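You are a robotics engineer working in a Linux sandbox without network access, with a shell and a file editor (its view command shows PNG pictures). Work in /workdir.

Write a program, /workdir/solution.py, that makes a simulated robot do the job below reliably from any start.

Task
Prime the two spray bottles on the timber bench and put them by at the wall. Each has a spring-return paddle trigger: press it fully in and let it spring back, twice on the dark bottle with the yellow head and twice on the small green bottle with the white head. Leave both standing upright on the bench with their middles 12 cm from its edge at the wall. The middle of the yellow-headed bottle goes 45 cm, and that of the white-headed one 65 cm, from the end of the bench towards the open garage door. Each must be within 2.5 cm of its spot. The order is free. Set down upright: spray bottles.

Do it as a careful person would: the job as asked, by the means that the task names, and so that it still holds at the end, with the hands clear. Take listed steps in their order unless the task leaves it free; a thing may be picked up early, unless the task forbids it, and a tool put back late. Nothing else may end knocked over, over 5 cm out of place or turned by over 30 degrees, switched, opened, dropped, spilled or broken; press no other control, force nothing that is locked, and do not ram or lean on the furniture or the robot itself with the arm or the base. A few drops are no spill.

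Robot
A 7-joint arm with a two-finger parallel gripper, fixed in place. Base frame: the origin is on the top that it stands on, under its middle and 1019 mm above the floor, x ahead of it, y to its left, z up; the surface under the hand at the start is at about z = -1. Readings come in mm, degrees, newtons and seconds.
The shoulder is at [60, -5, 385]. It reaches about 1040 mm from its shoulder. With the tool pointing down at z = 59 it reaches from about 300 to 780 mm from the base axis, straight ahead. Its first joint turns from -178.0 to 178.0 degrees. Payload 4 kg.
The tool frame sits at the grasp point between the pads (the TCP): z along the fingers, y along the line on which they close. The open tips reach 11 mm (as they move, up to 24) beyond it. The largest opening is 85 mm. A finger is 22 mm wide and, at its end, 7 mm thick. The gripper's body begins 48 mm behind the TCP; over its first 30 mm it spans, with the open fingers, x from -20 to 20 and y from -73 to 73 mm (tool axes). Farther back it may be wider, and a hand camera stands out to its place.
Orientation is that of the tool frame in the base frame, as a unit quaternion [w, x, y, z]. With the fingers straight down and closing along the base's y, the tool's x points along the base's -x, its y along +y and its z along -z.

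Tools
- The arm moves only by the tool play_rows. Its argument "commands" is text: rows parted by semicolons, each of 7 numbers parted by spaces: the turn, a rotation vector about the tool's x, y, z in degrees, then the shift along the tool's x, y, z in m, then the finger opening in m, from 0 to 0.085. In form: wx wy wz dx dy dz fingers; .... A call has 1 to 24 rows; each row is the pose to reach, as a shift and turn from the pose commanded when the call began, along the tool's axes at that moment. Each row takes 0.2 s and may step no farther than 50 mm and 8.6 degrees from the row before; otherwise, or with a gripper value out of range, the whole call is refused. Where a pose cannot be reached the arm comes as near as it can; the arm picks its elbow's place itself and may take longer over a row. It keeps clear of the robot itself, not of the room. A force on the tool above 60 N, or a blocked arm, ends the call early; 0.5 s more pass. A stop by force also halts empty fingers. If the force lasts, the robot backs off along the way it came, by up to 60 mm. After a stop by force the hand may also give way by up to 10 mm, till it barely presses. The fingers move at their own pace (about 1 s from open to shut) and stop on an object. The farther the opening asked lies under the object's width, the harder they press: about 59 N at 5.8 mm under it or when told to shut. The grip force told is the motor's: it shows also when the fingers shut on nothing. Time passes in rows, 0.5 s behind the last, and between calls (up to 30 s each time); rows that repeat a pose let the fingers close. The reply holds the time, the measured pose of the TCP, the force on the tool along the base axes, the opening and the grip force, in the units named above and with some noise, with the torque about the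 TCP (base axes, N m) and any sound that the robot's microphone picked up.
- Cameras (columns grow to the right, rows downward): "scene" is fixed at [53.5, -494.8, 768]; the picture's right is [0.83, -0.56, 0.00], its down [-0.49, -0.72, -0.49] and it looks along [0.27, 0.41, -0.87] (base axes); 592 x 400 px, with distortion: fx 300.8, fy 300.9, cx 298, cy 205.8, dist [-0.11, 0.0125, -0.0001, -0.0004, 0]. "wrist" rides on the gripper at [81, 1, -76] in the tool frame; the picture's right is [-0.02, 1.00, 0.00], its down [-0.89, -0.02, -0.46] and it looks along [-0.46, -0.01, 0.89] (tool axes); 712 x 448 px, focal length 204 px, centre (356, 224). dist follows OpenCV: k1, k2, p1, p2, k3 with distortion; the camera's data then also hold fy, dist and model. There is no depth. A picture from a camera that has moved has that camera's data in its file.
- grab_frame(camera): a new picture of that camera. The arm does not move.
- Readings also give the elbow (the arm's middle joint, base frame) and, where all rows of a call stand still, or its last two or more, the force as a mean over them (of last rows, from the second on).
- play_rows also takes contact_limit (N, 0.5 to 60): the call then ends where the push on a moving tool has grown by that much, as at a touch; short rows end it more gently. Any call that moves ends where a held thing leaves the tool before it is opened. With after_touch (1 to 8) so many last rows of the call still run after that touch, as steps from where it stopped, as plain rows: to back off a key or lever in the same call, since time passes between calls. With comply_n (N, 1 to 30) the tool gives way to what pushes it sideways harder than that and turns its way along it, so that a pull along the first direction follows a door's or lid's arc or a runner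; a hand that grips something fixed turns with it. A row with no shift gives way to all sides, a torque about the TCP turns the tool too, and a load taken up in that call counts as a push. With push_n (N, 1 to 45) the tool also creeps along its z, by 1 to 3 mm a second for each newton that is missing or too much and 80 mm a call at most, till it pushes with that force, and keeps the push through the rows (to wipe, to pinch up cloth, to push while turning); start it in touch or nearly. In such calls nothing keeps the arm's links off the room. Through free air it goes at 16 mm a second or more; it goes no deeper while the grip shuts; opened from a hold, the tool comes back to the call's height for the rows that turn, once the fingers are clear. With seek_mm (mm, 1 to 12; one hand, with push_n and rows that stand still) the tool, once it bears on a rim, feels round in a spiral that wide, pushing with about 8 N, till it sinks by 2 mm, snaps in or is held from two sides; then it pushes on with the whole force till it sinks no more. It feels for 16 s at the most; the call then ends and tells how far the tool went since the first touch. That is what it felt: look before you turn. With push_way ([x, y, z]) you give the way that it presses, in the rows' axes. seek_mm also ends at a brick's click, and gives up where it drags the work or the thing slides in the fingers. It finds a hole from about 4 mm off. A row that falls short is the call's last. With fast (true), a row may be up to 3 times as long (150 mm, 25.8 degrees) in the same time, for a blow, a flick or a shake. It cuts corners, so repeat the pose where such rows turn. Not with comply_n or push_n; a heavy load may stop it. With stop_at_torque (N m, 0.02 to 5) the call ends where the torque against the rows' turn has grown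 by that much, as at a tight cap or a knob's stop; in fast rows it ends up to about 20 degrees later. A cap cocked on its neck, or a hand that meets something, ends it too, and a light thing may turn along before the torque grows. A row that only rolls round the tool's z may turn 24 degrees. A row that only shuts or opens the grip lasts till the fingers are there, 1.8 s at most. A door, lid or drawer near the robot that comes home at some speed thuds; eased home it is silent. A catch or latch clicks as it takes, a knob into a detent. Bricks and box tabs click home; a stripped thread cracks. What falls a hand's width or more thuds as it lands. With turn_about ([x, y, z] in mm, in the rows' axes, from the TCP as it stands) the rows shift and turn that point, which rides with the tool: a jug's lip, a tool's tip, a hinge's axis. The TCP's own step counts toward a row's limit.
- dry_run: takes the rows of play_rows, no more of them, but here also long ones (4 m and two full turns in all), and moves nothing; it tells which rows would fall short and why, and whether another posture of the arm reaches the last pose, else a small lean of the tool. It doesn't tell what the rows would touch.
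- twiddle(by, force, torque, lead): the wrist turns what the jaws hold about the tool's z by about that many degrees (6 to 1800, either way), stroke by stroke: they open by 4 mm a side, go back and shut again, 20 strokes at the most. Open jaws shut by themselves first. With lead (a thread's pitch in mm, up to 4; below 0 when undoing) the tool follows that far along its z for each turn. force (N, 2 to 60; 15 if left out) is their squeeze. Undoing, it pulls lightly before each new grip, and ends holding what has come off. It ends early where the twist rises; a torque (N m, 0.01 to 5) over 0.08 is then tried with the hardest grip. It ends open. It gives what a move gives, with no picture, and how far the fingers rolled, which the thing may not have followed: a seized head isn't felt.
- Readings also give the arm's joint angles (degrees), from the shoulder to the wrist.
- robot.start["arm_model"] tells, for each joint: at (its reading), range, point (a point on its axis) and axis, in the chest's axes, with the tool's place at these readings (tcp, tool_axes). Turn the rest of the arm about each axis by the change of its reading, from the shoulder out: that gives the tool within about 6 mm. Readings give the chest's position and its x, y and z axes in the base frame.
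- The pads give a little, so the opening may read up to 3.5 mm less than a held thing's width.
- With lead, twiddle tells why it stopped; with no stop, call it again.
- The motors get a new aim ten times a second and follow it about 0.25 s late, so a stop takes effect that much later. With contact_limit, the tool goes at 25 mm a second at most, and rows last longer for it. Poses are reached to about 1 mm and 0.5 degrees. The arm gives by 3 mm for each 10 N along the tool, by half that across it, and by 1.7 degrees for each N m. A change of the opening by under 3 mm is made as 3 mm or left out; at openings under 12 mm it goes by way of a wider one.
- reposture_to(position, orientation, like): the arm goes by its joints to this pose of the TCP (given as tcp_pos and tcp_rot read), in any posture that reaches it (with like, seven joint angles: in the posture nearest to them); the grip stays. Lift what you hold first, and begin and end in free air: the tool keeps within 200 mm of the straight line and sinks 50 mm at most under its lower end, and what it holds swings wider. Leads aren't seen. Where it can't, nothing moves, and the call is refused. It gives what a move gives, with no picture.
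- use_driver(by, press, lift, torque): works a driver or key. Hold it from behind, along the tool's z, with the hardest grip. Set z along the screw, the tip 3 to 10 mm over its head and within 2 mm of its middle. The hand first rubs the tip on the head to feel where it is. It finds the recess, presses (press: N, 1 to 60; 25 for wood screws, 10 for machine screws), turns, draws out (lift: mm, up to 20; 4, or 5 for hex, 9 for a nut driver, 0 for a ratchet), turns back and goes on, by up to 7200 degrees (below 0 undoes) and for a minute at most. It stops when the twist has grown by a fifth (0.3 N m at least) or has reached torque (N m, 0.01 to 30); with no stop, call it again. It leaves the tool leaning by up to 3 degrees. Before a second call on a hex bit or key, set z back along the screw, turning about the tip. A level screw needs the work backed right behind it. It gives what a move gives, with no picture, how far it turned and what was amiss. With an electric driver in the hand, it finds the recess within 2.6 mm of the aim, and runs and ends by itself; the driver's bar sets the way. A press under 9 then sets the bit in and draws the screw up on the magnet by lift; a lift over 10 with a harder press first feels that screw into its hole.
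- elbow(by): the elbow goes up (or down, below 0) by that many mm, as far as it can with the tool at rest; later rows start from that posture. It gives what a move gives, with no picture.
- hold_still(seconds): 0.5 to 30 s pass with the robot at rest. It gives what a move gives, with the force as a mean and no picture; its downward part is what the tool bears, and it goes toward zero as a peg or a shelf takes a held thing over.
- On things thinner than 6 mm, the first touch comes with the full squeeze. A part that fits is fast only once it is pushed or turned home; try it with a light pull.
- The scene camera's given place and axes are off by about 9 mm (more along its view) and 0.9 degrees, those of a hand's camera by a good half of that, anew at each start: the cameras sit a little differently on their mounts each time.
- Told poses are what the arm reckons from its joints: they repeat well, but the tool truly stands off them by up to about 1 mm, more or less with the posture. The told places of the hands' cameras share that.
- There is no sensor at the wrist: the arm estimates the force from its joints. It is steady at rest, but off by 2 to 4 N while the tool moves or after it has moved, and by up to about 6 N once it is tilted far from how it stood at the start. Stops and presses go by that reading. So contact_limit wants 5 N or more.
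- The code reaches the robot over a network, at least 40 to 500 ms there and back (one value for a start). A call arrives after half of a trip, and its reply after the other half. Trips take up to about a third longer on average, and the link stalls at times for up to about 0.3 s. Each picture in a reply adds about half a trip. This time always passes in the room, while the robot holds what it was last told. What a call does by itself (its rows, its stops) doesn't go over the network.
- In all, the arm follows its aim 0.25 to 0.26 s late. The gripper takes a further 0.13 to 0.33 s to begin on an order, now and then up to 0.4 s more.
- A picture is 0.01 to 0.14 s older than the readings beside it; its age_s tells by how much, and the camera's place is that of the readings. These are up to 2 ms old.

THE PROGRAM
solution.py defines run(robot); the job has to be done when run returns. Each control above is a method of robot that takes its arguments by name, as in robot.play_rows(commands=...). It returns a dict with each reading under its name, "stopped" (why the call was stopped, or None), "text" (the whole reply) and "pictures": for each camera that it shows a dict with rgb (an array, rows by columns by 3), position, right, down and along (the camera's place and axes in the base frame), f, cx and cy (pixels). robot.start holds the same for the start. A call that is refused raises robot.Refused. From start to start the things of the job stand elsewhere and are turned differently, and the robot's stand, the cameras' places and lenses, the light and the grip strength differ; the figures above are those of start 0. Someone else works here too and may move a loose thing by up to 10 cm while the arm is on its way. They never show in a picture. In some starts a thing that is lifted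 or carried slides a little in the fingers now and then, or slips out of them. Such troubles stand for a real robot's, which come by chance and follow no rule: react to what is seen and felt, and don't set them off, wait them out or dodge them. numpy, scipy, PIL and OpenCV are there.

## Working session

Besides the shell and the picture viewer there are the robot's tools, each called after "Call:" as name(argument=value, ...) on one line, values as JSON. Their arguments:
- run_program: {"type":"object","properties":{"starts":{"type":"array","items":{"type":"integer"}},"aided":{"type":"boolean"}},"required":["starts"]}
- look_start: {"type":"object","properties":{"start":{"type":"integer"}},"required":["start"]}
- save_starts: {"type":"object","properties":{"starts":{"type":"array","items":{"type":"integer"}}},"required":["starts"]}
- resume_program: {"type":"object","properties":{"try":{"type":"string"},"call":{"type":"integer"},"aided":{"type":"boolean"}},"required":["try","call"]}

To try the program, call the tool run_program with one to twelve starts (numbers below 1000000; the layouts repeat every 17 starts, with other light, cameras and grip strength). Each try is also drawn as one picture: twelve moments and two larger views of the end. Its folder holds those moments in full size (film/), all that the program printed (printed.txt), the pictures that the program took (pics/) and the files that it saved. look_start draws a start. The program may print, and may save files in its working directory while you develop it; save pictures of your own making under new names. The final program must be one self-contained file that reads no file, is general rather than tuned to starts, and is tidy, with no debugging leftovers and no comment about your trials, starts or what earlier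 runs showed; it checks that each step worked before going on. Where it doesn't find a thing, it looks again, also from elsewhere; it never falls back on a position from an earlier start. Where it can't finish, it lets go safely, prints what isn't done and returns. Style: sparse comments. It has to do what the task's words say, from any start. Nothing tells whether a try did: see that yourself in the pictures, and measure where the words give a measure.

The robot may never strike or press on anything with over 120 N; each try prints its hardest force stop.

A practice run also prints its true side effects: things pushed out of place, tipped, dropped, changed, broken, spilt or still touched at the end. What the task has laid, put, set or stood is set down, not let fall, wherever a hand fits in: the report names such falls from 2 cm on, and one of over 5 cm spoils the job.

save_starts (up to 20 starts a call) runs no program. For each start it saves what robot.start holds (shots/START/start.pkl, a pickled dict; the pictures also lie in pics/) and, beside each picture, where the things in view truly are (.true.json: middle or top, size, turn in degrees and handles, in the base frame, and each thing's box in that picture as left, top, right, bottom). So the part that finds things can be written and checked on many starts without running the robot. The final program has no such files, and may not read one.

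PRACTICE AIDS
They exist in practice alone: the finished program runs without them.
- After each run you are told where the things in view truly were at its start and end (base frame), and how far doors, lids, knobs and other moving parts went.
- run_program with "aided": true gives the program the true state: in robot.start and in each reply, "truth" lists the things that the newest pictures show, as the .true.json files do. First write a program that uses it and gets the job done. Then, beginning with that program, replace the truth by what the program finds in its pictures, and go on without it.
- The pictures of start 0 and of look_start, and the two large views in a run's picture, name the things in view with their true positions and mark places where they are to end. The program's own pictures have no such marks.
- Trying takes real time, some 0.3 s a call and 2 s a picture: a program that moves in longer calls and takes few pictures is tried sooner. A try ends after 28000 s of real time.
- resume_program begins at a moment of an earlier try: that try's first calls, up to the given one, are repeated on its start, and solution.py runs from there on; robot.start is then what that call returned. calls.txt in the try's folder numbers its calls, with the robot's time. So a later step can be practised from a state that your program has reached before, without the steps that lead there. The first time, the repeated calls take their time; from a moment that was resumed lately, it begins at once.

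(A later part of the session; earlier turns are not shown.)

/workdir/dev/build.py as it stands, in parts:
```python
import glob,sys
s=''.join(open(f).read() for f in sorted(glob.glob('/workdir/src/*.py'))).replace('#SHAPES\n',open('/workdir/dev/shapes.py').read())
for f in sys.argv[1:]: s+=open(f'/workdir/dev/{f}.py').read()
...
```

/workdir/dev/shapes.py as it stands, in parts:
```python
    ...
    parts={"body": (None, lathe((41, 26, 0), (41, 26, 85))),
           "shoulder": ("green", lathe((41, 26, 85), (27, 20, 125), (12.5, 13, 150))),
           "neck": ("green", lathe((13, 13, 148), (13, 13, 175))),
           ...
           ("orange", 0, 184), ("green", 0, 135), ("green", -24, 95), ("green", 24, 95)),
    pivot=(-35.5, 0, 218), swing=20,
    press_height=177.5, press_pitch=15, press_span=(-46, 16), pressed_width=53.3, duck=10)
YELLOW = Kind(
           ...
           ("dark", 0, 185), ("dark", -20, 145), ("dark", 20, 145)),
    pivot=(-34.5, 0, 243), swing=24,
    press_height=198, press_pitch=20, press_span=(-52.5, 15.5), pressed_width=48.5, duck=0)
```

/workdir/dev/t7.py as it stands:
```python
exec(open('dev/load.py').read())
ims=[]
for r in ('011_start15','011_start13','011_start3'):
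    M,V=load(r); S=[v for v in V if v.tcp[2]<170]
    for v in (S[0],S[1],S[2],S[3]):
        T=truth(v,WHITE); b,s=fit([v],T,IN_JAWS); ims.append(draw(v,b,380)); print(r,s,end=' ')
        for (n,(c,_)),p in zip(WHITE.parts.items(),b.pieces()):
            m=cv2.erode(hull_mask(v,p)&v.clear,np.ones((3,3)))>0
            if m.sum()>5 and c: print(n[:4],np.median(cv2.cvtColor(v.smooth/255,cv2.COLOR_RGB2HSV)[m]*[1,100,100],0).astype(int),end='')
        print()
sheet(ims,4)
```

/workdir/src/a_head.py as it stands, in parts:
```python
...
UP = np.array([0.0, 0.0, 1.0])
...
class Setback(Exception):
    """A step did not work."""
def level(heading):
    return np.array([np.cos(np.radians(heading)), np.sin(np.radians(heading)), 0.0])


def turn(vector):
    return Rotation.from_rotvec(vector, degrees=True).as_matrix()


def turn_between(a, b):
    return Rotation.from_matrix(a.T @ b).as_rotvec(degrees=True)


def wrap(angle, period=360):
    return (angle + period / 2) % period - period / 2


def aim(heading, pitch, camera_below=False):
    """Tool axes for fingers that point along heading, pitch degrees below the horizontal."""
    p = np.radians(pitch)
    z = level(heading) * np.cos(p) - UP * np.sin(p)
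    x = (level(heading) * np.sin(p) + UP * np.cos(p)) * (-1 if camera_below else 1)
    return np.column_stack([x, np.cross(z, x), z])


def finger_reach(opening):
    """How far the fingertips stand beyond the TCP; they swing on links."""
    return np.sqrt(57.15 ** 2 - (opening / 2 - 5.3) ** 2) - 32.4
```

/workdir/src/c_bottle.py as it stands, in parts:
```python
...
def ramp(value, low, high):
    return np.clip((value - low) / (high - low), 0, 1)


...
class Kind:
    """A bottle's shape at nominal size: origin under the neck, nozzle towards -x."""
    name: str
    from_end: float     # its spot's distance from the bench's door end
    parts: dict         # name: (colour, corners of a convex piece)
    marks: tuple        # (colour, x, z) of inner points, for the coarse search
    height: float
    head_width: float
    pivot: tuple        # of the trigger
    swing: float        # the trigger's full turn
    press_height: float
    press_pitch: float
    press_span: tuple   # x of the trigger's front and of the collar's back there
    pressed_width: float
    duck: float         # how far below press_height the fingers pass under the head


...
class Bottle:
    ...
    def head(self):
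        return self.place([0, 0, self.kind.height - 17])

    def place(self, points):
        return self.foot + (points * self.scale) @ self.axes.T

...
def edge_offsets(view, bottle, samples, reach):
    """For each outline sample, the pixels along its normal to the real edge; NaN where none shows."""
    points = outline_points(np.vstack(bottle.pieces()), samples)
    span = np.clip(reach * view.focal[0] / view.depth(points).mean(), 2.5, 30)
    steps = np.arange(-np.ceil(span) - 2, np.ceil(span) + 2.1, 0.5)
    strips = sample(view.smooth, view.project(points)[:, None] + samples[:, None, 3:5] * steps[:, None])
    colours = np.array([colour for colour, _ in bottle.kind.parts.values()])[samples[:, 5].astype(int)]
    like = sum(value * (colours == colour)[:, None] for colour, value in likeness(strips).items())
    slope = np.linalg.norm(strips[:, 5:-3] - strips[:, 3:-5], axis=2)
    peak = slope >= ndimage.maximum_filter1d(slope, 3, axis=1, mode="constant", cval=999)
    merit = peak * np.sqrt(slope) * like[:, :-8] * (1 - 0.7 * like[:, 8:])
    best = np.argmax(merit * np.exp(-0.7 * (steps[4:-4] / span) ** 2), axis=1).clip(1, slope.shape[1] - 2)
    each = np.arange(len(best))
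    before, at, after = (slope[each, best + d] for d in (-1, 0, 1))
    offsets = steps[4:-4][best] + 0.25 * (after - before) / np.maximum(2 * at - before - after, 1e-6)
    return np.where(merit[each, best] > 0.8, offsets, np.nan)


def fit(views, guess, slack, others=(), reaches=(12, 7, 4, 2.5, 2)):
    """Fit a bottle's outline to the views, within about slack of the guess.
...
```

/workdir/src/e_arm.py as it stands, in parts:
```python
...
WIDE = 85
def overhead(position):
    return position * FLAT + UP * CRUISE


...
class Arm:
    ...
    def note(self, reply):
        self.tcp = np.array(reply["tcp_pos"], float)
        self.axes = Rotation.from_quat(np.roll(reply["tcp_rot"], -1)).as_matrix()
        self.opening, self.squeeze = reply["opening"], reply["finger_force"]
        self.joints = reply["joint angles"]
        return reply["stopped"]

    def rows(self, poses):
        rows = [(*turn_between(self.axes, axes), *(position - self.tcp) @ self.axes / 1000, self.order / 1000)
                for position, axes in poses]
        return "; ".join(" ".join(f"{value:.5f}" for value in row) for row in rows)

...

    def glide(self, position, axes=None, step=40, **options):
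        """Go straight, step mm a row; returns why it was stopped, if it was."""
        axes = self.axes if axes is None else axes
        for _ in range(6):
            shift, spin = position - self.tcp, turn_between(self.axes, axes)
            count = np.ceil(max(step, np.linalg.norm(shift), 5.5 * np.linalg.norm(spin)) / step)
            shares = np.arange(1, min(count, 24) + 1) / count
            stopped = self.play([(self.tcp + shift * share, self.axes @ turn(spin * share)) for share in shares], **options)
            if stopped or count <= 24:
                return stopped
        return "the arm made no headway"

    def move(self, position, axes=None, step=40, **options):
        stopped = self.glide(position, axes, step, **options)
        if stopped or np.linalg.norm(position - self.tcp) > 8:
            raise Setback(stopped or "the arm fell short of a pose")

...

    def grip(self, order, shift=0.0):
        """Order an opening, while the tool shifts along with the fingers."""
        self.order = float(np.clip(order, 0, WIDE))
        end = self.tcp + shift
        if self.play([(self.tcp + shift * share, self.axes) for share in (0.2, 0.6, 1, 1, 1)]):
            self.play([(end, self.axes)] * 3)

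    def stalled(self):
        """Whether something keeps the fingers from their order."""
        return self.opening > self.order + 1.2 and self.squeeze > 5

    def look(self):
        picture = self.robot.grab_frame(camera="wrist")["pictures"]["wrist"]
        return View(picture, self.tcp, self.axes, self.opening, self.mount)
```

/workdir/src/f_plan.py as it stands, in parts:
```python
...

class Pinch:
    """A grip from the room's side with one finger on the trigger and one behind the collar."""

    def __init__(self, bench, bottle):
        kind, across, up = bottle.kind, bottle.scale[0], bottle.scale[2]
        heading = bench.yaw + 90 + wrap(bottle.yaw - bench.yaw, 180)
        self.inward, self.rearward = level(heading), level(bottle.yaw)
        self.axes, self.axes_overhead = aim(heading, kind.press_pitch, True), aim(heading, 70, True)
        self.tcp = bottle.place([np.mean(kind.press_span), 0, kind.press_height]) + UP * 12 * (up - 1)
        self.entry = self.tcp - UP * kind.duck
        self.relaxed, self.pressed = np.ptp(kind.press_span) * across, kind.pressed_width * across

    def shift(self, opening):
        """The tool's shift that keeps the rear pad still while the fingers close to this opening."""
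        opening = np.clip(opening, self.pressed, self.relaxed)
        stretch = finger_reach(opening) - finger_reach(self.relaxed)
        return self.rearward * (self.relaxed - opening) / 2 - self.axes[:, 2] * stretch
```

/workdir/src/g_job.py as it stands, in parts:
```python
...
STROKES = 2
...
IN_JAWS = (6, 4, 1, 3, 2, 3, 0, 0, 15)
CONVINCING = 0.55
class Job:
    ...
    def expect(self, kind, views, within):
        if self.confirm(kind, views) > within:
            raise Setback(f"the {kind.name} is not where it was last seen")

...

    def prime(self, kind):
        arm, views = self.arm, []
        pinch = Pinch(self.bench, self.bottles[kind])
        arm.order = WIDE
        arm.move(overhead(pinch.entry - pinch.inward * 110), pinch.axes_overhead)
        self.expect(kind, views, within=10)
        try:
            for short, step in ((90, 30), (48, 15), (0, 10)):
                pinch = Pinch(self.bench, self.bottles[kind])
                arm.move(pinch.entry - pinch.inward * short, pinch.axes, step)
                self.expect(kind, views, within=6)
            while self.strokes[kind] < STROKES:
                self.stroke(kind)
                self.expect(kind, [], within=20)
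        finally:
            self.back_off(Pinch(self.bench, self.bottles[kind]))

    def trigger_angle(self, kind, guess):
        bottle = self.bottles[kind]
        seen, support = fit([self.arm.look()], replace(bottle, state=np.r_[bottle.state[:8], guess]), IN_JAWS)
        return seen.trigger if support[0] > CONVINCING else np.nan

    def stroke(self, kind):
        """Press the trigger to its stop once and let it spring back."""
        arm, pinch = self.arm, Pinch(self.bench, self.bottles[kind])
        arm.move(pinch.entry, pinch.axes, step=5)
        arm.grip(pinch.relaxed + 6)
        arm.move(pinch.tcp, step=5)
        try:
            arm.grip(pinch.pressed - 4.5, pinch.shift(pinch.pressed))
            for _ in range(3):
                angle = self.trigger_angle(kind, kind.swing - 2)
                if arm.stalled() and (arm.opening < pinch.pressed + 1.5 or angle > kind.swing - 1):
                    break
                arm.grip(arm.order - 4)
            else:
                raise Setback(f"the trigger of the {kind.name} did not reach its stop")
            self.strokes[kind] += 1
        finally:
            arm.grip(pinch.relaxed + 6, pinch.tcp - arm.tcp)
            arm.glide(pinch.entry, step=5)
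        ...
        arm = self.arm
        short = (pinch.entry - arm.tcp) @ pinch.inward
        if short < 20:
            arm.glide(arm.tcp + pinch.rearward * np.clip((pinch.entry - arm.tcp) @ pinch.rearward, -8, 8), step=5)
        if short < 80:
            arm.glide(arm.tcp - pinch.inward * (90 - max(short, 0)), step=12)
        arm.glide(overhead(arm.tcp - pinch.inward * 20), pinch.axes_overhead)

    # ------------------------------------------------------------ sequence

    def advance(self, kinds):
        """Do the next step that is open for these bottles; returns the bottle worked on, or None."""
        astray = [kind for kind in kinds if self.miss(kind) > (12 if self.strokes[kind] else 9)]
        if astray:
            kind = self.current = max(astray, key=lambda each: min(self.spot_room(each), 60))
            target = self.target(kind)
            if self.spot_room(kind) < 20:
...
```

View /workdir/dev/o.jpg

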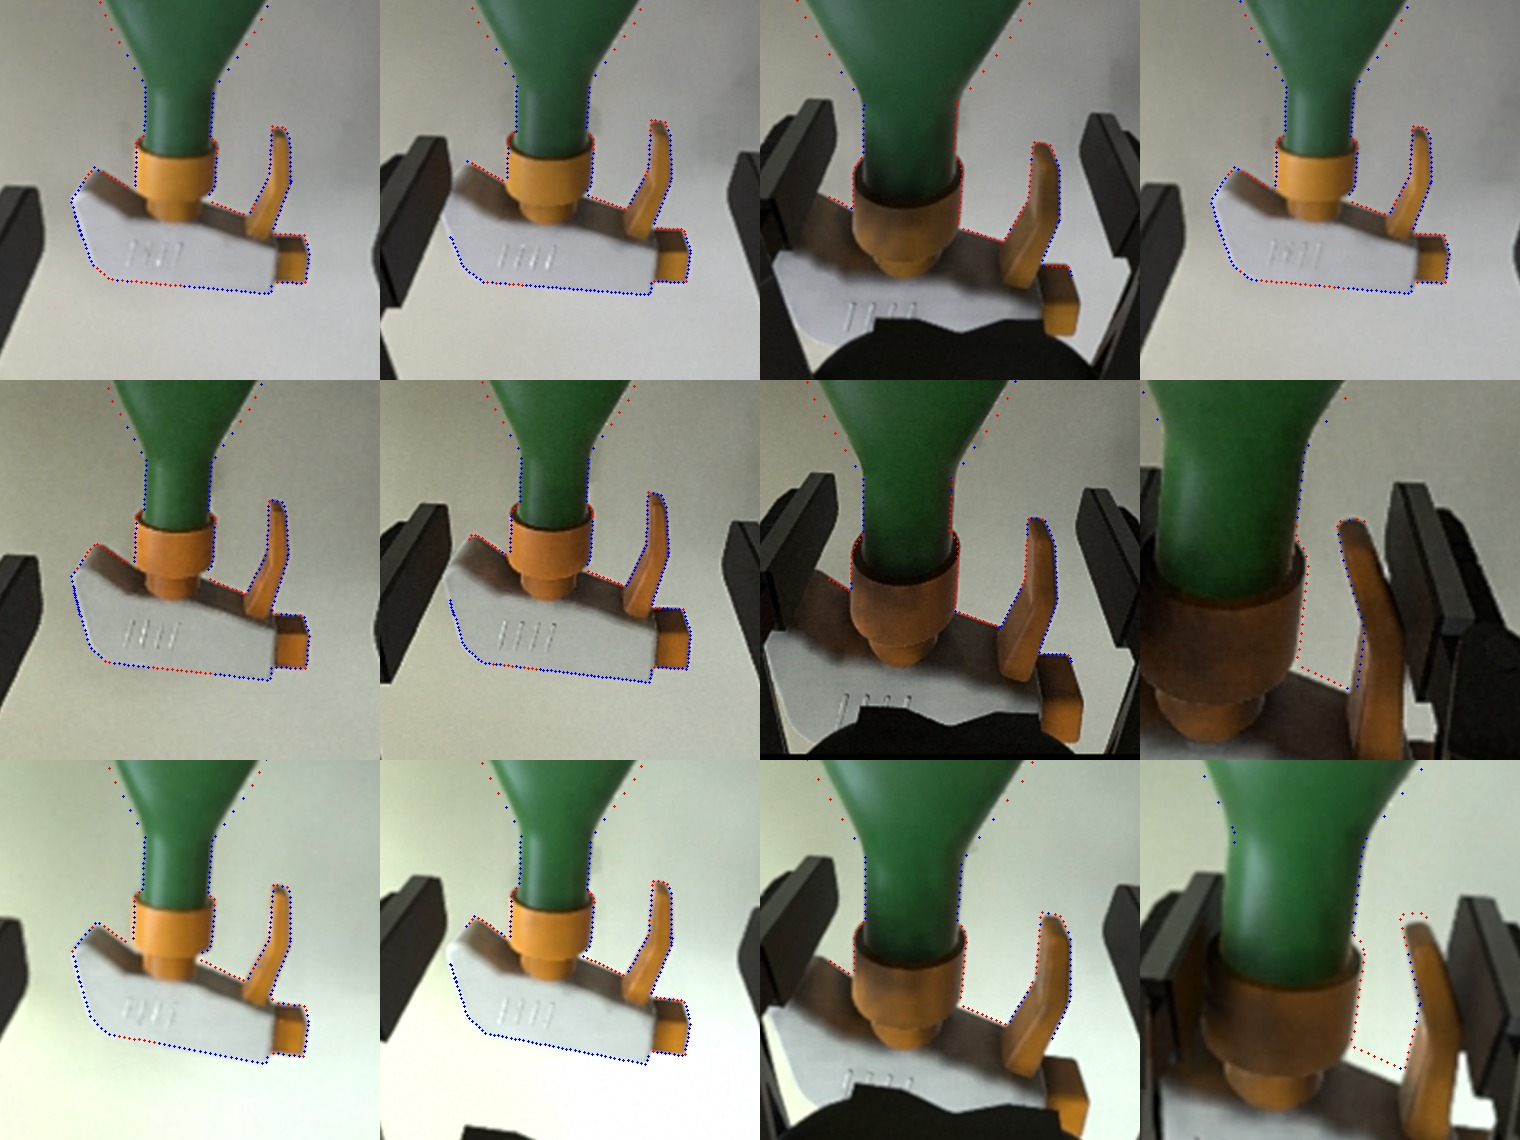

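```bash
cd /workdir && cat > dev/ed.py <<'E'
def sub(p,*pairs):
    p='/workdir/'+p; s=open(p).read()
    for a,b in zip(pairs[::2],pairs[1::2]):
        assert s.count(a)==1,(s.count(a),a)
        s=s.replace(a,b)
    open(p,'w').write(s)
def cut(p,a,b,new):
    p='/workdir/'+p; s=open(p).read(); assert s.count(a)==1,(s.count(a),a)
    i=s.index(a); j=s.index(b,i) if b else len(s)
    open(p,'w').write(s[:i]+new+s[j:])
E
python3 - <<'E'
exec(open('dev/ed.py').read())
sub('dev/shapes.py','(27, 20, 125)','(36.5, 24, 100)',
"swing=20,\n    press_height=177.5, press_pitch=15, press_span=(-46, 16), pressed_width=53.3, duck=10","swing=20, press_at=(-44.4, 0, 174), back_at=(16, 0, 183), press_pitch=15",
"swing=24,\n    press_height=198, press_pitch=20, press_span=(-52.5, 15.5), pressed_width=48.5, duck=0","swing=24, press_at=(-51, 0, 197), back_at=(14.5, 0, 202.5), press_pitch=20")
cut('src/c_bottle.py','    press_height: float\n','\n\n#SHAPES','''    press_at: tuple     # low on the trigger, for leverage
    back_at: tuple      # where the other finger backs the neck
    press_pitch: float
''')
sub('src/c_bottle.py','''    merit = peak * np.sqrt(slope) * like[:, :-8] * (1 - 0.7 * like[:, 8:])
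''','''    fitting = like[:, :-8] * (1 - 0.7 * like[:, 8:])
    if view.origin[2] < bottle.head[2]:  # from below, the shaded bottle stands dark against the wall
        fitting = np.maximum(fitting, ramp(strips[:, :-8].sum(2) / (strips[:, 8:].sum(2) + 1), 0.9, 0.7))
    merit = peak * np.sqrt(slope) * fitting
''')
cut('src/f_plan.py','class Pinch:',None,'''class Pinch:
    """A grip from the room's side, with one pad's upper edge on the trigger and the other's behind the neck."""

    def __init__(self, bench, bottle):
        heading = bench.yaw + 90 + wrap(bottle.yaw - bench.yaw, 180)
        self.bottle, self.inward, self.across = bottle, level(heading), level(bottle.yaw)
        self.axes, self.axes_overhead = aim(heading, bottle.kind.press_pitch, True), aim(heading, 70, True)
        self.relaxed, self.pressed = (np.linalg.norm(self.span(share)) for share in (0, 1))
        self.tcp = self.pose(self.relaxed)[0]

    def span(self, share):
        """From the pad on the trigger to the other, at a share of the trigger's travel."""
        kind, bottle = self.bottle.kind, self.bottle
        lever = turn([0, -share * kind.swing, 0]) @ (np.subtract(kind.press_at, kind.pivot) * bottle.scale)
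        return bottle.place(kind.back_at) - bottle.place(kind.pivot) - bottle.axes @ lever

    def pose(self, opening):
        """The tool's pose at which the bottle stands undisturbed between fingers this far apart."""
        share = np.clip((self.relaxed - opening) / (self.relaxed - self.pressed), 0, 1)
        span = self.span(share)
        width = np.linalg.norm(span)
        axes = turn(-np.degrees(np.arcsin(span[2] / width)) * self.bottle.axes[:, 1]) @ self.axes
        between = self.bottle.place(self.bottle.kind.back_at) - span / 2 - UP * share
        return between - axes @ [-11, 0, finger_reach(width) - 17], axes


''')
cut('src/e_arm.py','    def rows(self, poses):','    def glide','''    def rows(self, poses, orders):
        rows = [(*turn_between(self.axes, axes), *(position - self.tcp) @ self.axes / 1000, order / 1000)
                for (position, axes), order in zip(poses, np.broadcast_to(orders, len(poses)))]
        return "; ".join(" ".join(f"{value:.5f}" for value in row) for row in rows)

    def reaches(self, poses):
        return "would fall short" not in self.robot.dry_run(commands=self.rows(poses, self.order))["text"]

    def play(self, poses, orders, **options):
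        return self.note(self.robot.play_rows(commands=self.rows(poses, orders), **options))

''')
sub('src/e_arm.py','''            stopped = self.play([(self.tcp + shift * share, self.axes @ turn(spin * share)) for share in shares], **options)
''','''            poses = [(self.tcp + shift * share, self.axes @ turn(spin * share)) for share in shares]
            stopped = self.play(poses, self.order, **options)
''')
cut('src/e_arm.py','    def grip(self','    def stalled','''    def grip(self, order):
        self.order = order
        if self.play([(self.tcp, self.axes)] * 3, order):
            self.play([(self.tcp, self.axes)] * 3, order)

    def work_fingers(self, orders, pose_at):
        """Step through the orders, with the tool at the pose that belongs to each."""
        self.order = orders[-1]
        orders = [*orders] + [self.order] * 3
        if self.play([pose_at(order) for order in orders], orders):
            self.glide(*pose_at(self.order), step=10)
            self.grip(self.order)

''')
cut('src/g_job.py','    def prime(self','    # ------------------------------------------------------------ sequence','''    def prime(self, kind):
        arm, views = self.arm, []
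        pinch = Pinch(self.bench, self.bottles[kind])
        arm.order = WIDE
        arm.move(overhead(pinch.tcp - pinch.inward * 110), pinch.axes_overhead)
        self.expect(kind, views, within=10)
        try:
            for short, step in ((90, 30), (48, 15), (0, 10)):
                pinch = Pinch(self.bench, self.bottles[kind])
                arm.move(pinch.tcp - pinch.inward * short, pinch.axes, step)
                self.expect(kind, views, within=6)
            while self.strokes[kind] < STROKES:
                self.stroke(kind)
        finally:
            self.back_off(Pinch(self.bench, self.bottles[kind]))

    def trigger_share(self, kind, view):
        """How far in the view shows the trigger, from 0 to 1."""
        bottle = self.bottles[kind]
        fits = [fit([view], replace(bottle, state=np.r_[bottle.state[:8], share * kind.swing]), IN_JAWS)
                for share in (0.1, 0.5, 0.9)]
        seen, support = max(fits, key=lambda entry: np.nan_to_num(entry[1][0]))
        return seen.trigger / kind.swing if support[0] > CONVINCING else np.nan

    def stroke(self, kind):
        """Press the trigger to its stop once and let it spring back."""
        arm, pinch, views = self.arm, Pinch(self.bench, self.bottles[kind]), []
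        loose, late = pinch.relaxed + 6, pinch.pressed + 5
        steps = np.linspace(loose, late, int((loose - late) / 3.2) + 1)
        arm.move(pinch.tcp, pinch.axes, step=10)
        arm.grip(loose)
        try:
            arm.move(*pinch.pose(loose), step=10)
            arm.work_fingers([*steps[1:], pinch.pressed - 5], pinch.pose)
            for _ in range(3):
                share = self.trigger_share(kind, arm.look())
                if arm.stalled() and (arm.opening < pinch.pressed + 1.5 or share > 0.95):
                    break
                arm.grip(arm.order - 4)
            else:
                raise Setback(f"the trigger of the {kind.name} did not reach its stop")
            self.strokes[kind] += 1
        finally:
            if arm.order < loose:
                arm.work_fingers(steps[::-1].repeat(2), pinch.pose)
            arm.glide(pinch.tcp, pinch.axes, step=10)
            arm.grip(WIDE)
        self.expect(kind, views, within=20)
        if self.trigger_share(kind, views[0]) > 0.4:
            raise Setback(f"the trigger of the {kind.name} did not spring back")

    def back_off(self, pinch):
        """Leave the bottle on the level, since its head overhangs the fingers, and only then go up."""
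        arm = self.arm
        short = (pinch.tcp - arm.tcp) @ pinch.inward
        if short < 20:
            arm.glide(arm.tcp + pinch.across * np.clip((pinch.tcp - arm.tcp) @ pinch.across, -8, 8), step=5)
        if short < 80:
            arm.glide(arm.tcp - pinch.inward * (90 - max(short, 0)), step=12)
        arm.glide(overhead(arm.tcp - pinch.inward * 20), pinch.axes_overhead)

''')
E
python3 dev/t7.py | cut -c1-20 | tr '\n' ' '; python3 dev/build.py wrap
```

```text
011_start15 [0.93] s 011_start15 [0.96] s 011_start15 [0.99] s 011_start15 [0.92] s 011_start13 [0.94] s 011_start13 [0.96] s 011_start13 [1.] sho 011_start13 [1.] sho 011_start3 [0.96] sh 011_start3 [1.] shou 011_start3 [0.99] sh 011_start3 [1.] shou 1102 lines
```

Call:
run_program(starts=[3,6,7,9,10,12,14,15,16], aided=true)

```text
start 3: the program ran to its end; ended at 185 s after 113 calls; force stops 0; side effects: none; picture: runs/016_start3/film.png
truly, at the start (base frame, mm): 
truly, at the end (base frame, mm): spray trigger middle [594.0, 270.0, 215.0], turned to -0.0 degrees (shut 0.0, open 24.0); small spray bottle trigger middle [404.0, 231.0, 176.0], turned to -0.0 degrees (shut 0.0, open 20.0); weed spray bottle middle [626.0, 267.0, 131.0], turned -5.0 degrees; timber bench top top [404.0, 80.0, -9.0], turned 7.0 degrees; small spray bottle middle [435.0, 235.0, 107.0], turned 8.0 degrees
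truly, parts that move: spray trigger turns from 0 (shut) to 24 (open) degrees: -0 at the start, -0 to 24 on the way, -0 at the end; small spray bottle trigger turns from 0 (shut) to 20 (open) degrees: -0 at the start, -0 to 20 on the way, -0 at the end; sander switch slides from 0 (shut) to 12 (open) mm: 0 at the start, 0 to 0 on the way, 0 at the end; sander pad turns from 0 (shut) to 360 (open) degrees: 0 at the start, 0 to 0 on the way, 0 at the end
Done: the white-headed bottle had 2 of 2 strokes and stands 9 mm from its spot.
Done: the yellow-headed bottle had 2 of 2 strokes and stands 5 mm from its spot.
calls 111 pics 36 cpu 14

start 6: the program ran to its end; ended at 178 s after 111 calls; force stops 0; side effects: none; picture: runs/016_start6/film.png
truly, at the start (base frame, mm): spray trigger middle [744.0, 134.0, 212.0], turned to -0.0 degrees (shut 0.0, open 24.0); small spray bottle trigger middle [402.0, -13.0, 170.0], turned to -0.0 degrees (shut 0.0, open 20.0); weed spray bottle middle [774.0, 124.0, 129.0], turned -18.0 degrees; timber bench top top [354.0, 42.0, -8.0], turned -4.0 degrees; small spray bottle middle [433.0, -15.0, 103.0], turned -4.0 degrees; sander switch middle [614.0, -166.0, 112.0], slid to 0.0 (shut 0.0, open 12.0); orbital sander middle [677.0, -130.0, 70.0], turned -12.0 degrees; sander pad middle [630.0, -119.0, -1.0], turned to 0.0 degrees (shut 0.0, open 360.0)
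truly, at the end (base frame, mm): spray trigger middle [578.0, 193.0, 212.0], turned to -0.0 degrees (shut 0.0, open 24.0); small spray bottle trigger middle [376.0, 199.0, 170.0], turned to -0.0 degrees (shut 0.0, open 20.0); weed spray bottle middle [607.0, 183.0, 129.0], turned -19.0 degrees; timber bench top top [354.0, 42.0, -8.0], turned -4.0 degrees; small spray bottle middle [407.0, 196.0, 103.0], turned -5.0 degrees
truly, parts that move: spray trigger turns from 0 (shut) to 24 (open) degrees: -0 at the start, -0 to 24 on the way, -0 at the end; small spray bottle trigger turns from 0 (shut) to 20 (open) degrees: -0 at the start, -0 to 20 on the way, -0 at the end; sander switch slides from 0 (shut) to 12 (open) mm: 0 at the start, 0 to 0 on the way, 0 at the end; sander pad turns from 0 (shut) to 360 (open) degrees: 0 at the start, 0 to 0 on the way, 0 at the end
Done: the white-headed bottle had 2 of 2 strokes and stands 1 mm from its spot.
Done: the yellow-headed bottle had 2 of 2 strokes and stands 1 mm from its spot.
calls 109 pics 35 cpu 11

start 7: the program ran to its end; ended at 195 s after 112 calls; force stops 0; side effects: none; picture: runs/016_start7/film.png
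truly, at the start (base frame, mm): spray trigger middle [648.0, 131.0, 211.0], turned to -0.0 degrees (shut 0.0, open 24.0); small spray bottle trigger middle [463.0, -68.0, 188.0], turned to -0.0 degrees (shut 0.0, open 20.0); weed spray bottle middle [682.0, 133.0, 130.0], turned 2.0 degrees; timber bench top top [333.0, 65.0, -5.0], turned 3.0 degrees; small spray bottle middle [494.0, -67.0, 115.0], turned 3.0 degrees; sander switch middle [616.0, -108.0, 115.0], slid to 0.0 (shut 0.0, open 12.0); orbital sander middle [675.0, -64.0, 73.0], turned -5.0 degrees
truly, at the end (base frame, mm): spray trigger middle [527.0, 233.0, 211.0], turned to -0.0 degrees (shut 0.0, open 24.0); small spray bottle trigger middle [340.0, 222.0, 188.0], turned to -0.0 degrees (shut 0.0, open 20.0); weed spray bottle middle [561.0, 235.0, 130.0], turned 3.0 degrees; timber bench top top [333.0, 65.0, -5.0], turned 3.0 degrees; small spray bottle middle [371.0, 224.0, 115.0], turned 4.0 degrees
truly, parts that move: spray trigger turns from 0 (shut) to 24 (open) degrees: -0 at the start, -0 to 24 on the way, -0 at the end; small spray bottle trigger turns from 0 (shut) to 20 (open) degrees: -0 at the start, -0 to 20 on the way, -0 at the end; sander switch slides from 0 (shut) to 12 (open) mm: 0 at the start, 0 to 0 on the way, 0 at the end; sander pad turns from 0 (shut) to 360 (open) degrees: 0 at the start, 0 to 0 on the way, 0 at the end
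Done: the white-headed bottle had 2 of 2 strokes and stands 3 mm from its spot.
Done: the yellow-headed bottle had 2 of 2 strokes and stands 6 mm from its spot.
calls 110 pics 35 cpu 11

start 9: the program ran to its end; ended at 188 s after 111 calls; force stops 0; side effects: none; picture: runs/016_start9/film.png
truly, at the start (base frame, mm): spray trigger middle [758.0, 146.0, 212.0], turned to -0.0 degrees (shut 0.0, open 24.0); small spray bottle trigger middle [493.0, -21.0, 176.0], turned to -0.0 degrees (shut 0.0, open 20.0); weed spray bottle middle [792.0, 148.0, 131.0], turned 4.0 degrees; timber bench top top [408.0, 51.0, -3.0], turned 6.0 degrees; small spray bottle middle [522.0, -18.0, 108.0], turned 6.0 degrees; sander switch middle [699.0, -109.0, 117.0], slid to 0.0 (shut 0.0, open 12.0); orbital sander middle [756.0, -62.0, 75.0], turned -2.0 degrees; sander pad middle [708.0, -60.0, 3.0], turned to 0.0 degrees (shut 0.0, open 360.0)
truly, at the end (base frame, mm): spray trigger middle [601.0, 231.0, 212.0], turned to -0.0 degrees (shut 0.0, open 24.0); small spray bottle trigger middle [405.0, 205.0, 176.0], turned to -0.0 degrees (shut 0.0, open 20.0); weed spray bottle middle [635.0, 232.0, 131.0], turned 2.0 degrees; timber bench top top [408.0, 51.0, -3.0], turned 6.0 degrees; small spray bottle middle [434.0, 208.0, 108.0], turned 7.0 degrees
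truly, parts that move: spray trigger turns from 0 (shut) to 24 (open) degrees: -0 at the start, -0 to 24 on the way, -0 at the end; small spray bottle trigger turns from 0 (shut) to 20 (open) degrees: -0 at the start, -0 to 20 on the way, -0 at the end; sander switch slides from 0 (shut) to 12 (open) mm: 0 at the start, 0 to 0 on the way, 0 at the end; sander pad turns from 0 (shut) to 360 (open) degrees: 0 at the start, 0 to 0 on the way, 0 at the end
Done: the white-headed bottle had 2 of 2 strokes and stands 4 mm from its spot.
Done: the yellow-headed bottle had 2 of 2 strokes and stands 1 mm from its spot.
calls 109 pics 35 cpu 14

start 10: the program ran to its end; ended at 220 s after 111 calls; force stops 0; side effects: none; picture: runs/016_start10/film.png
truly, at the start (base frame, mm): spray trigger middle [688.0, 148.0, 202.0], turned to -0.0 degrees (shut 0.0, open 24.0); small spray bottle trigger middle [558.0, 39.0, 186.0], turned to -0.0 degrees (shut 0.0, open 20.0); weed spray bottle middle [720.0, 139.0, 123.0], turned -16.0 degrees; timber bench top top [414.0, 51.0, -8.0], turned 6.0 degrees; small spray bottle middle [589.0, 42.0, 113.0], turned 6.0 degrees; sander switch middle [705.0, -109.0, 112.0], slid to 0.0 (shut 0.0, open 12.0); orbital sander middle [762.0, -63.0, 70.0], turned -2.0 degrees; sander pad middle [713.0, -61.0, -1.0], turned to 0.0 degrees (shut 0.0, open 360.0)
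truly, at the end (base frame, mm): spray trigger middle [601.0, 238.0, 202.0], turned to -0.0 degrees (shut 0.0, open 24.0); small spray bottle trigger middle [407.0, 208.0, 186.0], turned to -0.0 degrees (shut 0.0, open 20.0); weed spray bottle middle [634.0, 233.0, 123.0], turned -8.0 degrees; timber bench top top [414.0, 51.0, -8.0], turned 6.0 degrees; small spray bottle middle [438.0, 211.0, 113.0], turned 6.0 degrees
truly, parts that move: spray trigger turns from 0 (shut) to 24 (open) degrees: -0 at the start, -0 to 24 on the way, -0 at the end; small spray bottle trigger turns from 0 (shut) to 20 (open) degrees: -0 at the start, -0 to 20 on the way, -0 at the end; sander switch slides from 0 (shut) to 12 (open) mm: 0 at the start, 0 to 0 on the way, 0 at the end; sander pad turns from 0 (shut) to 360 (open) degrees: 0 at the start, 0 to 0 on the way, 0 at the end
Done: the white-headed bottle had 2 of 2 strokes and stands 1 mm from its spot.
Done: the yellow-headed bottle had 2 of 2 strokes and stands 5 mm from its spot.
calls 109 pics 35 cpu 11

start 12: the program ran to its end; ended at 198 s after 128 calls; force stops 0; side effects: none; picture: runs/016_start12/film.png
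truly, at the start (base frame, mm): spray trigger middle [777.0, 160.0, 212.0], turned to -0.0 degrees (shut 0.0, open 24.0); small spray bottle trigger middle [452.0, -76.0, 182.0], turned to -0.0 degrees (shut 0.0, open 20.0); weed spray bottle middle [807.0, 145.0, 130.0], turned -26.0 degrees; timber bench top top [433.0, 32.0, -6.0], turned 3.0 degrees; small spray bottle middle [484.0, -75.0, 111.0], turned 3.0 degrees; sander switch middle [717.0, -142.0, 114.0], slid to 0.0 (shut 0.0, open 12.0); orbital sander middle [775.0, -98.0, 72.0], turned -5.0 degrees; sander pad middle [727.0, -94.0, 0.0], turned to 0.0 degrees (shut 0.0, open 360.0)
truly, at the end (base frame, mm): spray trigger middle [628.0, 212.0, 212.0], turned to -0.0 degrees (shut 0.0, open 24.0); small spray bottle trigger middle [432.0, 189.0, 182.0], turned to -0.0 degrees (shut 0.0, open 20.0); weed spray bottle middle [661.0, 206.0, 130.0], turned -10.0 degrees; timber bench top top [433.0, 32.0, -6.0], turned 3.0 degrees; small spray bottle middle [464.0, 190.0, 111.0], turned 2.0 degrees
truly, parts that move: spray trigger turns from 0 (shut) to 24 (open) degrees: -0 at the start, -0 to 24 on the way, -0 at the end; small spray bottle trigger turns from 0 (shut) to 20 (open) degrees: -0 at the start, -0 to 20 on the way, -0 at the end; sander switch slides from 0 (shut) to 12 (open) mm: 0 at the start, 0 to 0 on the way, 0 at the end; sander pad turns from 0 (shut) to 360 (open) degrees: 0 at the start, 0 to 0 on the way, 0 at the end
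Done: the white-headed bottle had 2 of 2 strokes and stands 3 mm from its spot.
Done: the yellow-headed bottle had 2 of 2 strokes and stands 8 mm from its spot.
calls 125 pics 40 cpu 12

start 14: the program ran to its end; ended at 248 s after 130 calls; force stops 0; side effects: none; picture: runs/016_start14/film.png
truly, at the start (base frame, mm): spray trigger middle [714.0, 259.0, 208.0], turned to -0.0 degrees (shut 0.0, open 24.0); small spray bottle trigger middle [422.0, -15.0, 163.0], turned to -0.0 degrees (shut 0.0, open 20.0); weed spray bottle middle [746.0, 247.0, 128.0], turned -21.0 degrees; timber bench top top [360.0, 23.0, -7.0], turned 6.0 degrees; small spray bottle middle [453.0, -11.0, 99.0], turned 6.0 degrees; sander switch middle [654.0, -133.0, 113.0], slid to 0.0 (shut 0.0, open 12.0); orbital sander middle [710.0, -86.0, 71.0], turned -2.0 degrees; sander pad middle [661.0, -84.0, 0.0], turned to 0.0 degrees (shut 0.0, open 360.0); insulating tape middle [890.0, -133.0, 3.0], turned 46.0 degrees
truly, at the end (base frame, mm): spray trigger middle [543.0, 215.0, 208.0], turned to -0.0 degrees (shut 0.0, open 24.0); small spray bottle trigger middle [355.0, 181.0, 163.0], turned to -0.0 degrees (shut 0.0, open 20.0); weed spray bottle middle [577.0, 211.0, 128.0], turned -6.0 degrees; timber bench top top [360.0, 23.0, -7.0], turned 6.0 degrees; small spray bottle middle [385.0, 186.0, 99.0], turned 9.0 degrees
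truly, parts that move: spray trigger turns from 0 (shut) to 24 (open) degrees: -0 at the start, -0 to 24 on the way, -0 at the end; small spray bottle trigger turns from 0 (shut) to 20 (open) degrees: -0 at the start, -0 to 20 on the way, -0 at the end; sander switch slides from 0 (shut) to 12 (open) mm: 0 at the start, 0 to 0 on the way, 0 at the end; sander pad turns from 0 (shut) to 360 (open) degrees: 0 at the start, 0 to 0 on the way, 0 at the end
Done: the white-headed bottle had 2 of 2 strokes and stands 3 mm from its spot.
Done: the yellow-headed bottle had 2 of 2 strokes and stands 4 mm from its spot.
calls 127 pics 41 cpu 16

start 15: the program ran to its end; ended at 195 s after 127 calls; force stops 0; side effects: none; picture: runs/016_start15/film.png
truly, at the start (base frame, mm): spray trigger middle [762.0, 276.0, 203.0], turned to -0.0 degrees (shut 0.0, open 24.0); small spray bottle trigger middle [204.0, 180.0, 180.0], turned to -0.0 degrees (shut 0.0, open 20.0); weed spray bottle middle [792.0, 262.0, 125.0], turned -25.0 degrees; timber bench top top [358.0, 60.0, -4.0], turned 0.0 degrees; small spray bottle middle [236.0, 180.0, 111.0], turned 0.0 degrees; sander switch middle [633.0, -127.0, 116.0], slid to 0.0 (shut 0.0, open 12.0)
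truly, at the end (base frame, mm): spray trigger middle [566.0, 219.0, 203.0], turned to -0.0 degrees (shut 0.0, open 24.0); small spray bottle trigger middle [364.0, 218.0, 180.0], turned to -0.0 degrees (shut 0.0, open 20.0); weed spray bottle middle [599.0, 221.0, 125.0], turned 3.0 degrees; timber bench top top [358.0, 60.0, -4.0], turned 0.0 degrees; small spray bottle middle [396.0, 218.0, 111.0], turned 0.0 degrees
truly, parts that move: spray trigger turns from 0 (shut) to 24 (open) degrees: -0 at the start, -0 to 24 on the way, -0 at the end; small spray bottle trigger turns from 0 (shut) to 20 (open) degrees: -0 at the start, -0 to 20 on the way, -0 at the end; sander switch slides from 0 (shut) to 12 (open) mm: 0 at the start, 0 to 0 on the way, 0 at the end; sander pad turns from 0 (shut) to 360 (open) degrees: 0 at the start, 0 to 0 on the way, 0 at the end
Setback: the arm fell short of a pose.
Done: the white-headed bottle had 2 of 2 strokes and stands 3 mm from its spot.
Done: the yellow-headed bottle had 2 of 2 strokes and stands 1 mm from its spot.
calls 124 pics 40 cpu 11

start 16: the program ran to its end; ended at 224 s after 143 calls; force stops 0; side effects: none; picture: runs/016_start16/film.png
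truly, at the start (base frame, mm): spray trigger middle [741.0, 125.0, 213.0], turned to -0.0 degrees (shut 0.0, open 24.0); small spray bottle trigger middle [488.0, -19.0, 179.0], turned to -0.0 degrees (shut 0.0, open 20.0); weed spray bottle middle [771.0, 116.0, 132.0], turned -16.0 degrees; timber bench top top [407.0, 48.0, -3.0], turned 5.0 degrees; small spray bottle middle [519.0, -17.0, 111.0], turned 5.0 degrees; sander switch middle [696.0, -116.0, 117.0], slid to 0.0 (shut 0.0, open 12.0); orbital sander middle [753.0, -70.0, 75.0], turned -3.0 degrees; sander pad middle [705.0, -67.0, 4.0], turned to 0.0 degrees (shut 0.0, open 360.0)
truly, at the end (base frame, mm): spray trigger middle [600.0, 230.0, 213.0], turned to -0.0 degrees (shut 0.0, open 24.0); small spray bottle trigger middle [405.0, 201.0, 179.0], turned to -0.0 degrees (shut 0.0, open 20.0); weed spray bottle middle [631.0, 225.0, 132.0], turned -10.0 degrees; timber bench top top [407.0, 48.0, -3.0], turned 5.0 degrees; small spray bottle middle [436.0, 204.0, 111.0], turned 5.0 degrees; sander switch middle [696.0, -116.0, 117.0], slid to 0.0 (shut 0.0, open 12.0)
truly, parts that move: spray trigger turns from 0 (shut) to 24 (open) degrees: -0 at the start, -0 to 24 on the way, -0 at the end; small spray bottle trigger turns from 0 (shut) to 20 (open) degrees: -0 at the start, -0 to 20 on the way, -0 at the end; sander switch slides from 0 (shut) to 12 (open) mm: 0 at the start, 0 to 0 on the way, 0 at the end; sander pad turns from 0 (shut) to 360 (open) degrees: 0 at the start, 0 to 0 on the way, 0 at the end
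Setback: the white-headed bottle is not in the fingers.
Done: the white-headed bottle had 2 of 2 strokes and stands 1 mm from its spot.
Done: the yellow-headed bottle had 2 of 2 strokes and stands 5 mm from its spot.
calls 139 pics 45 cpu 13
```

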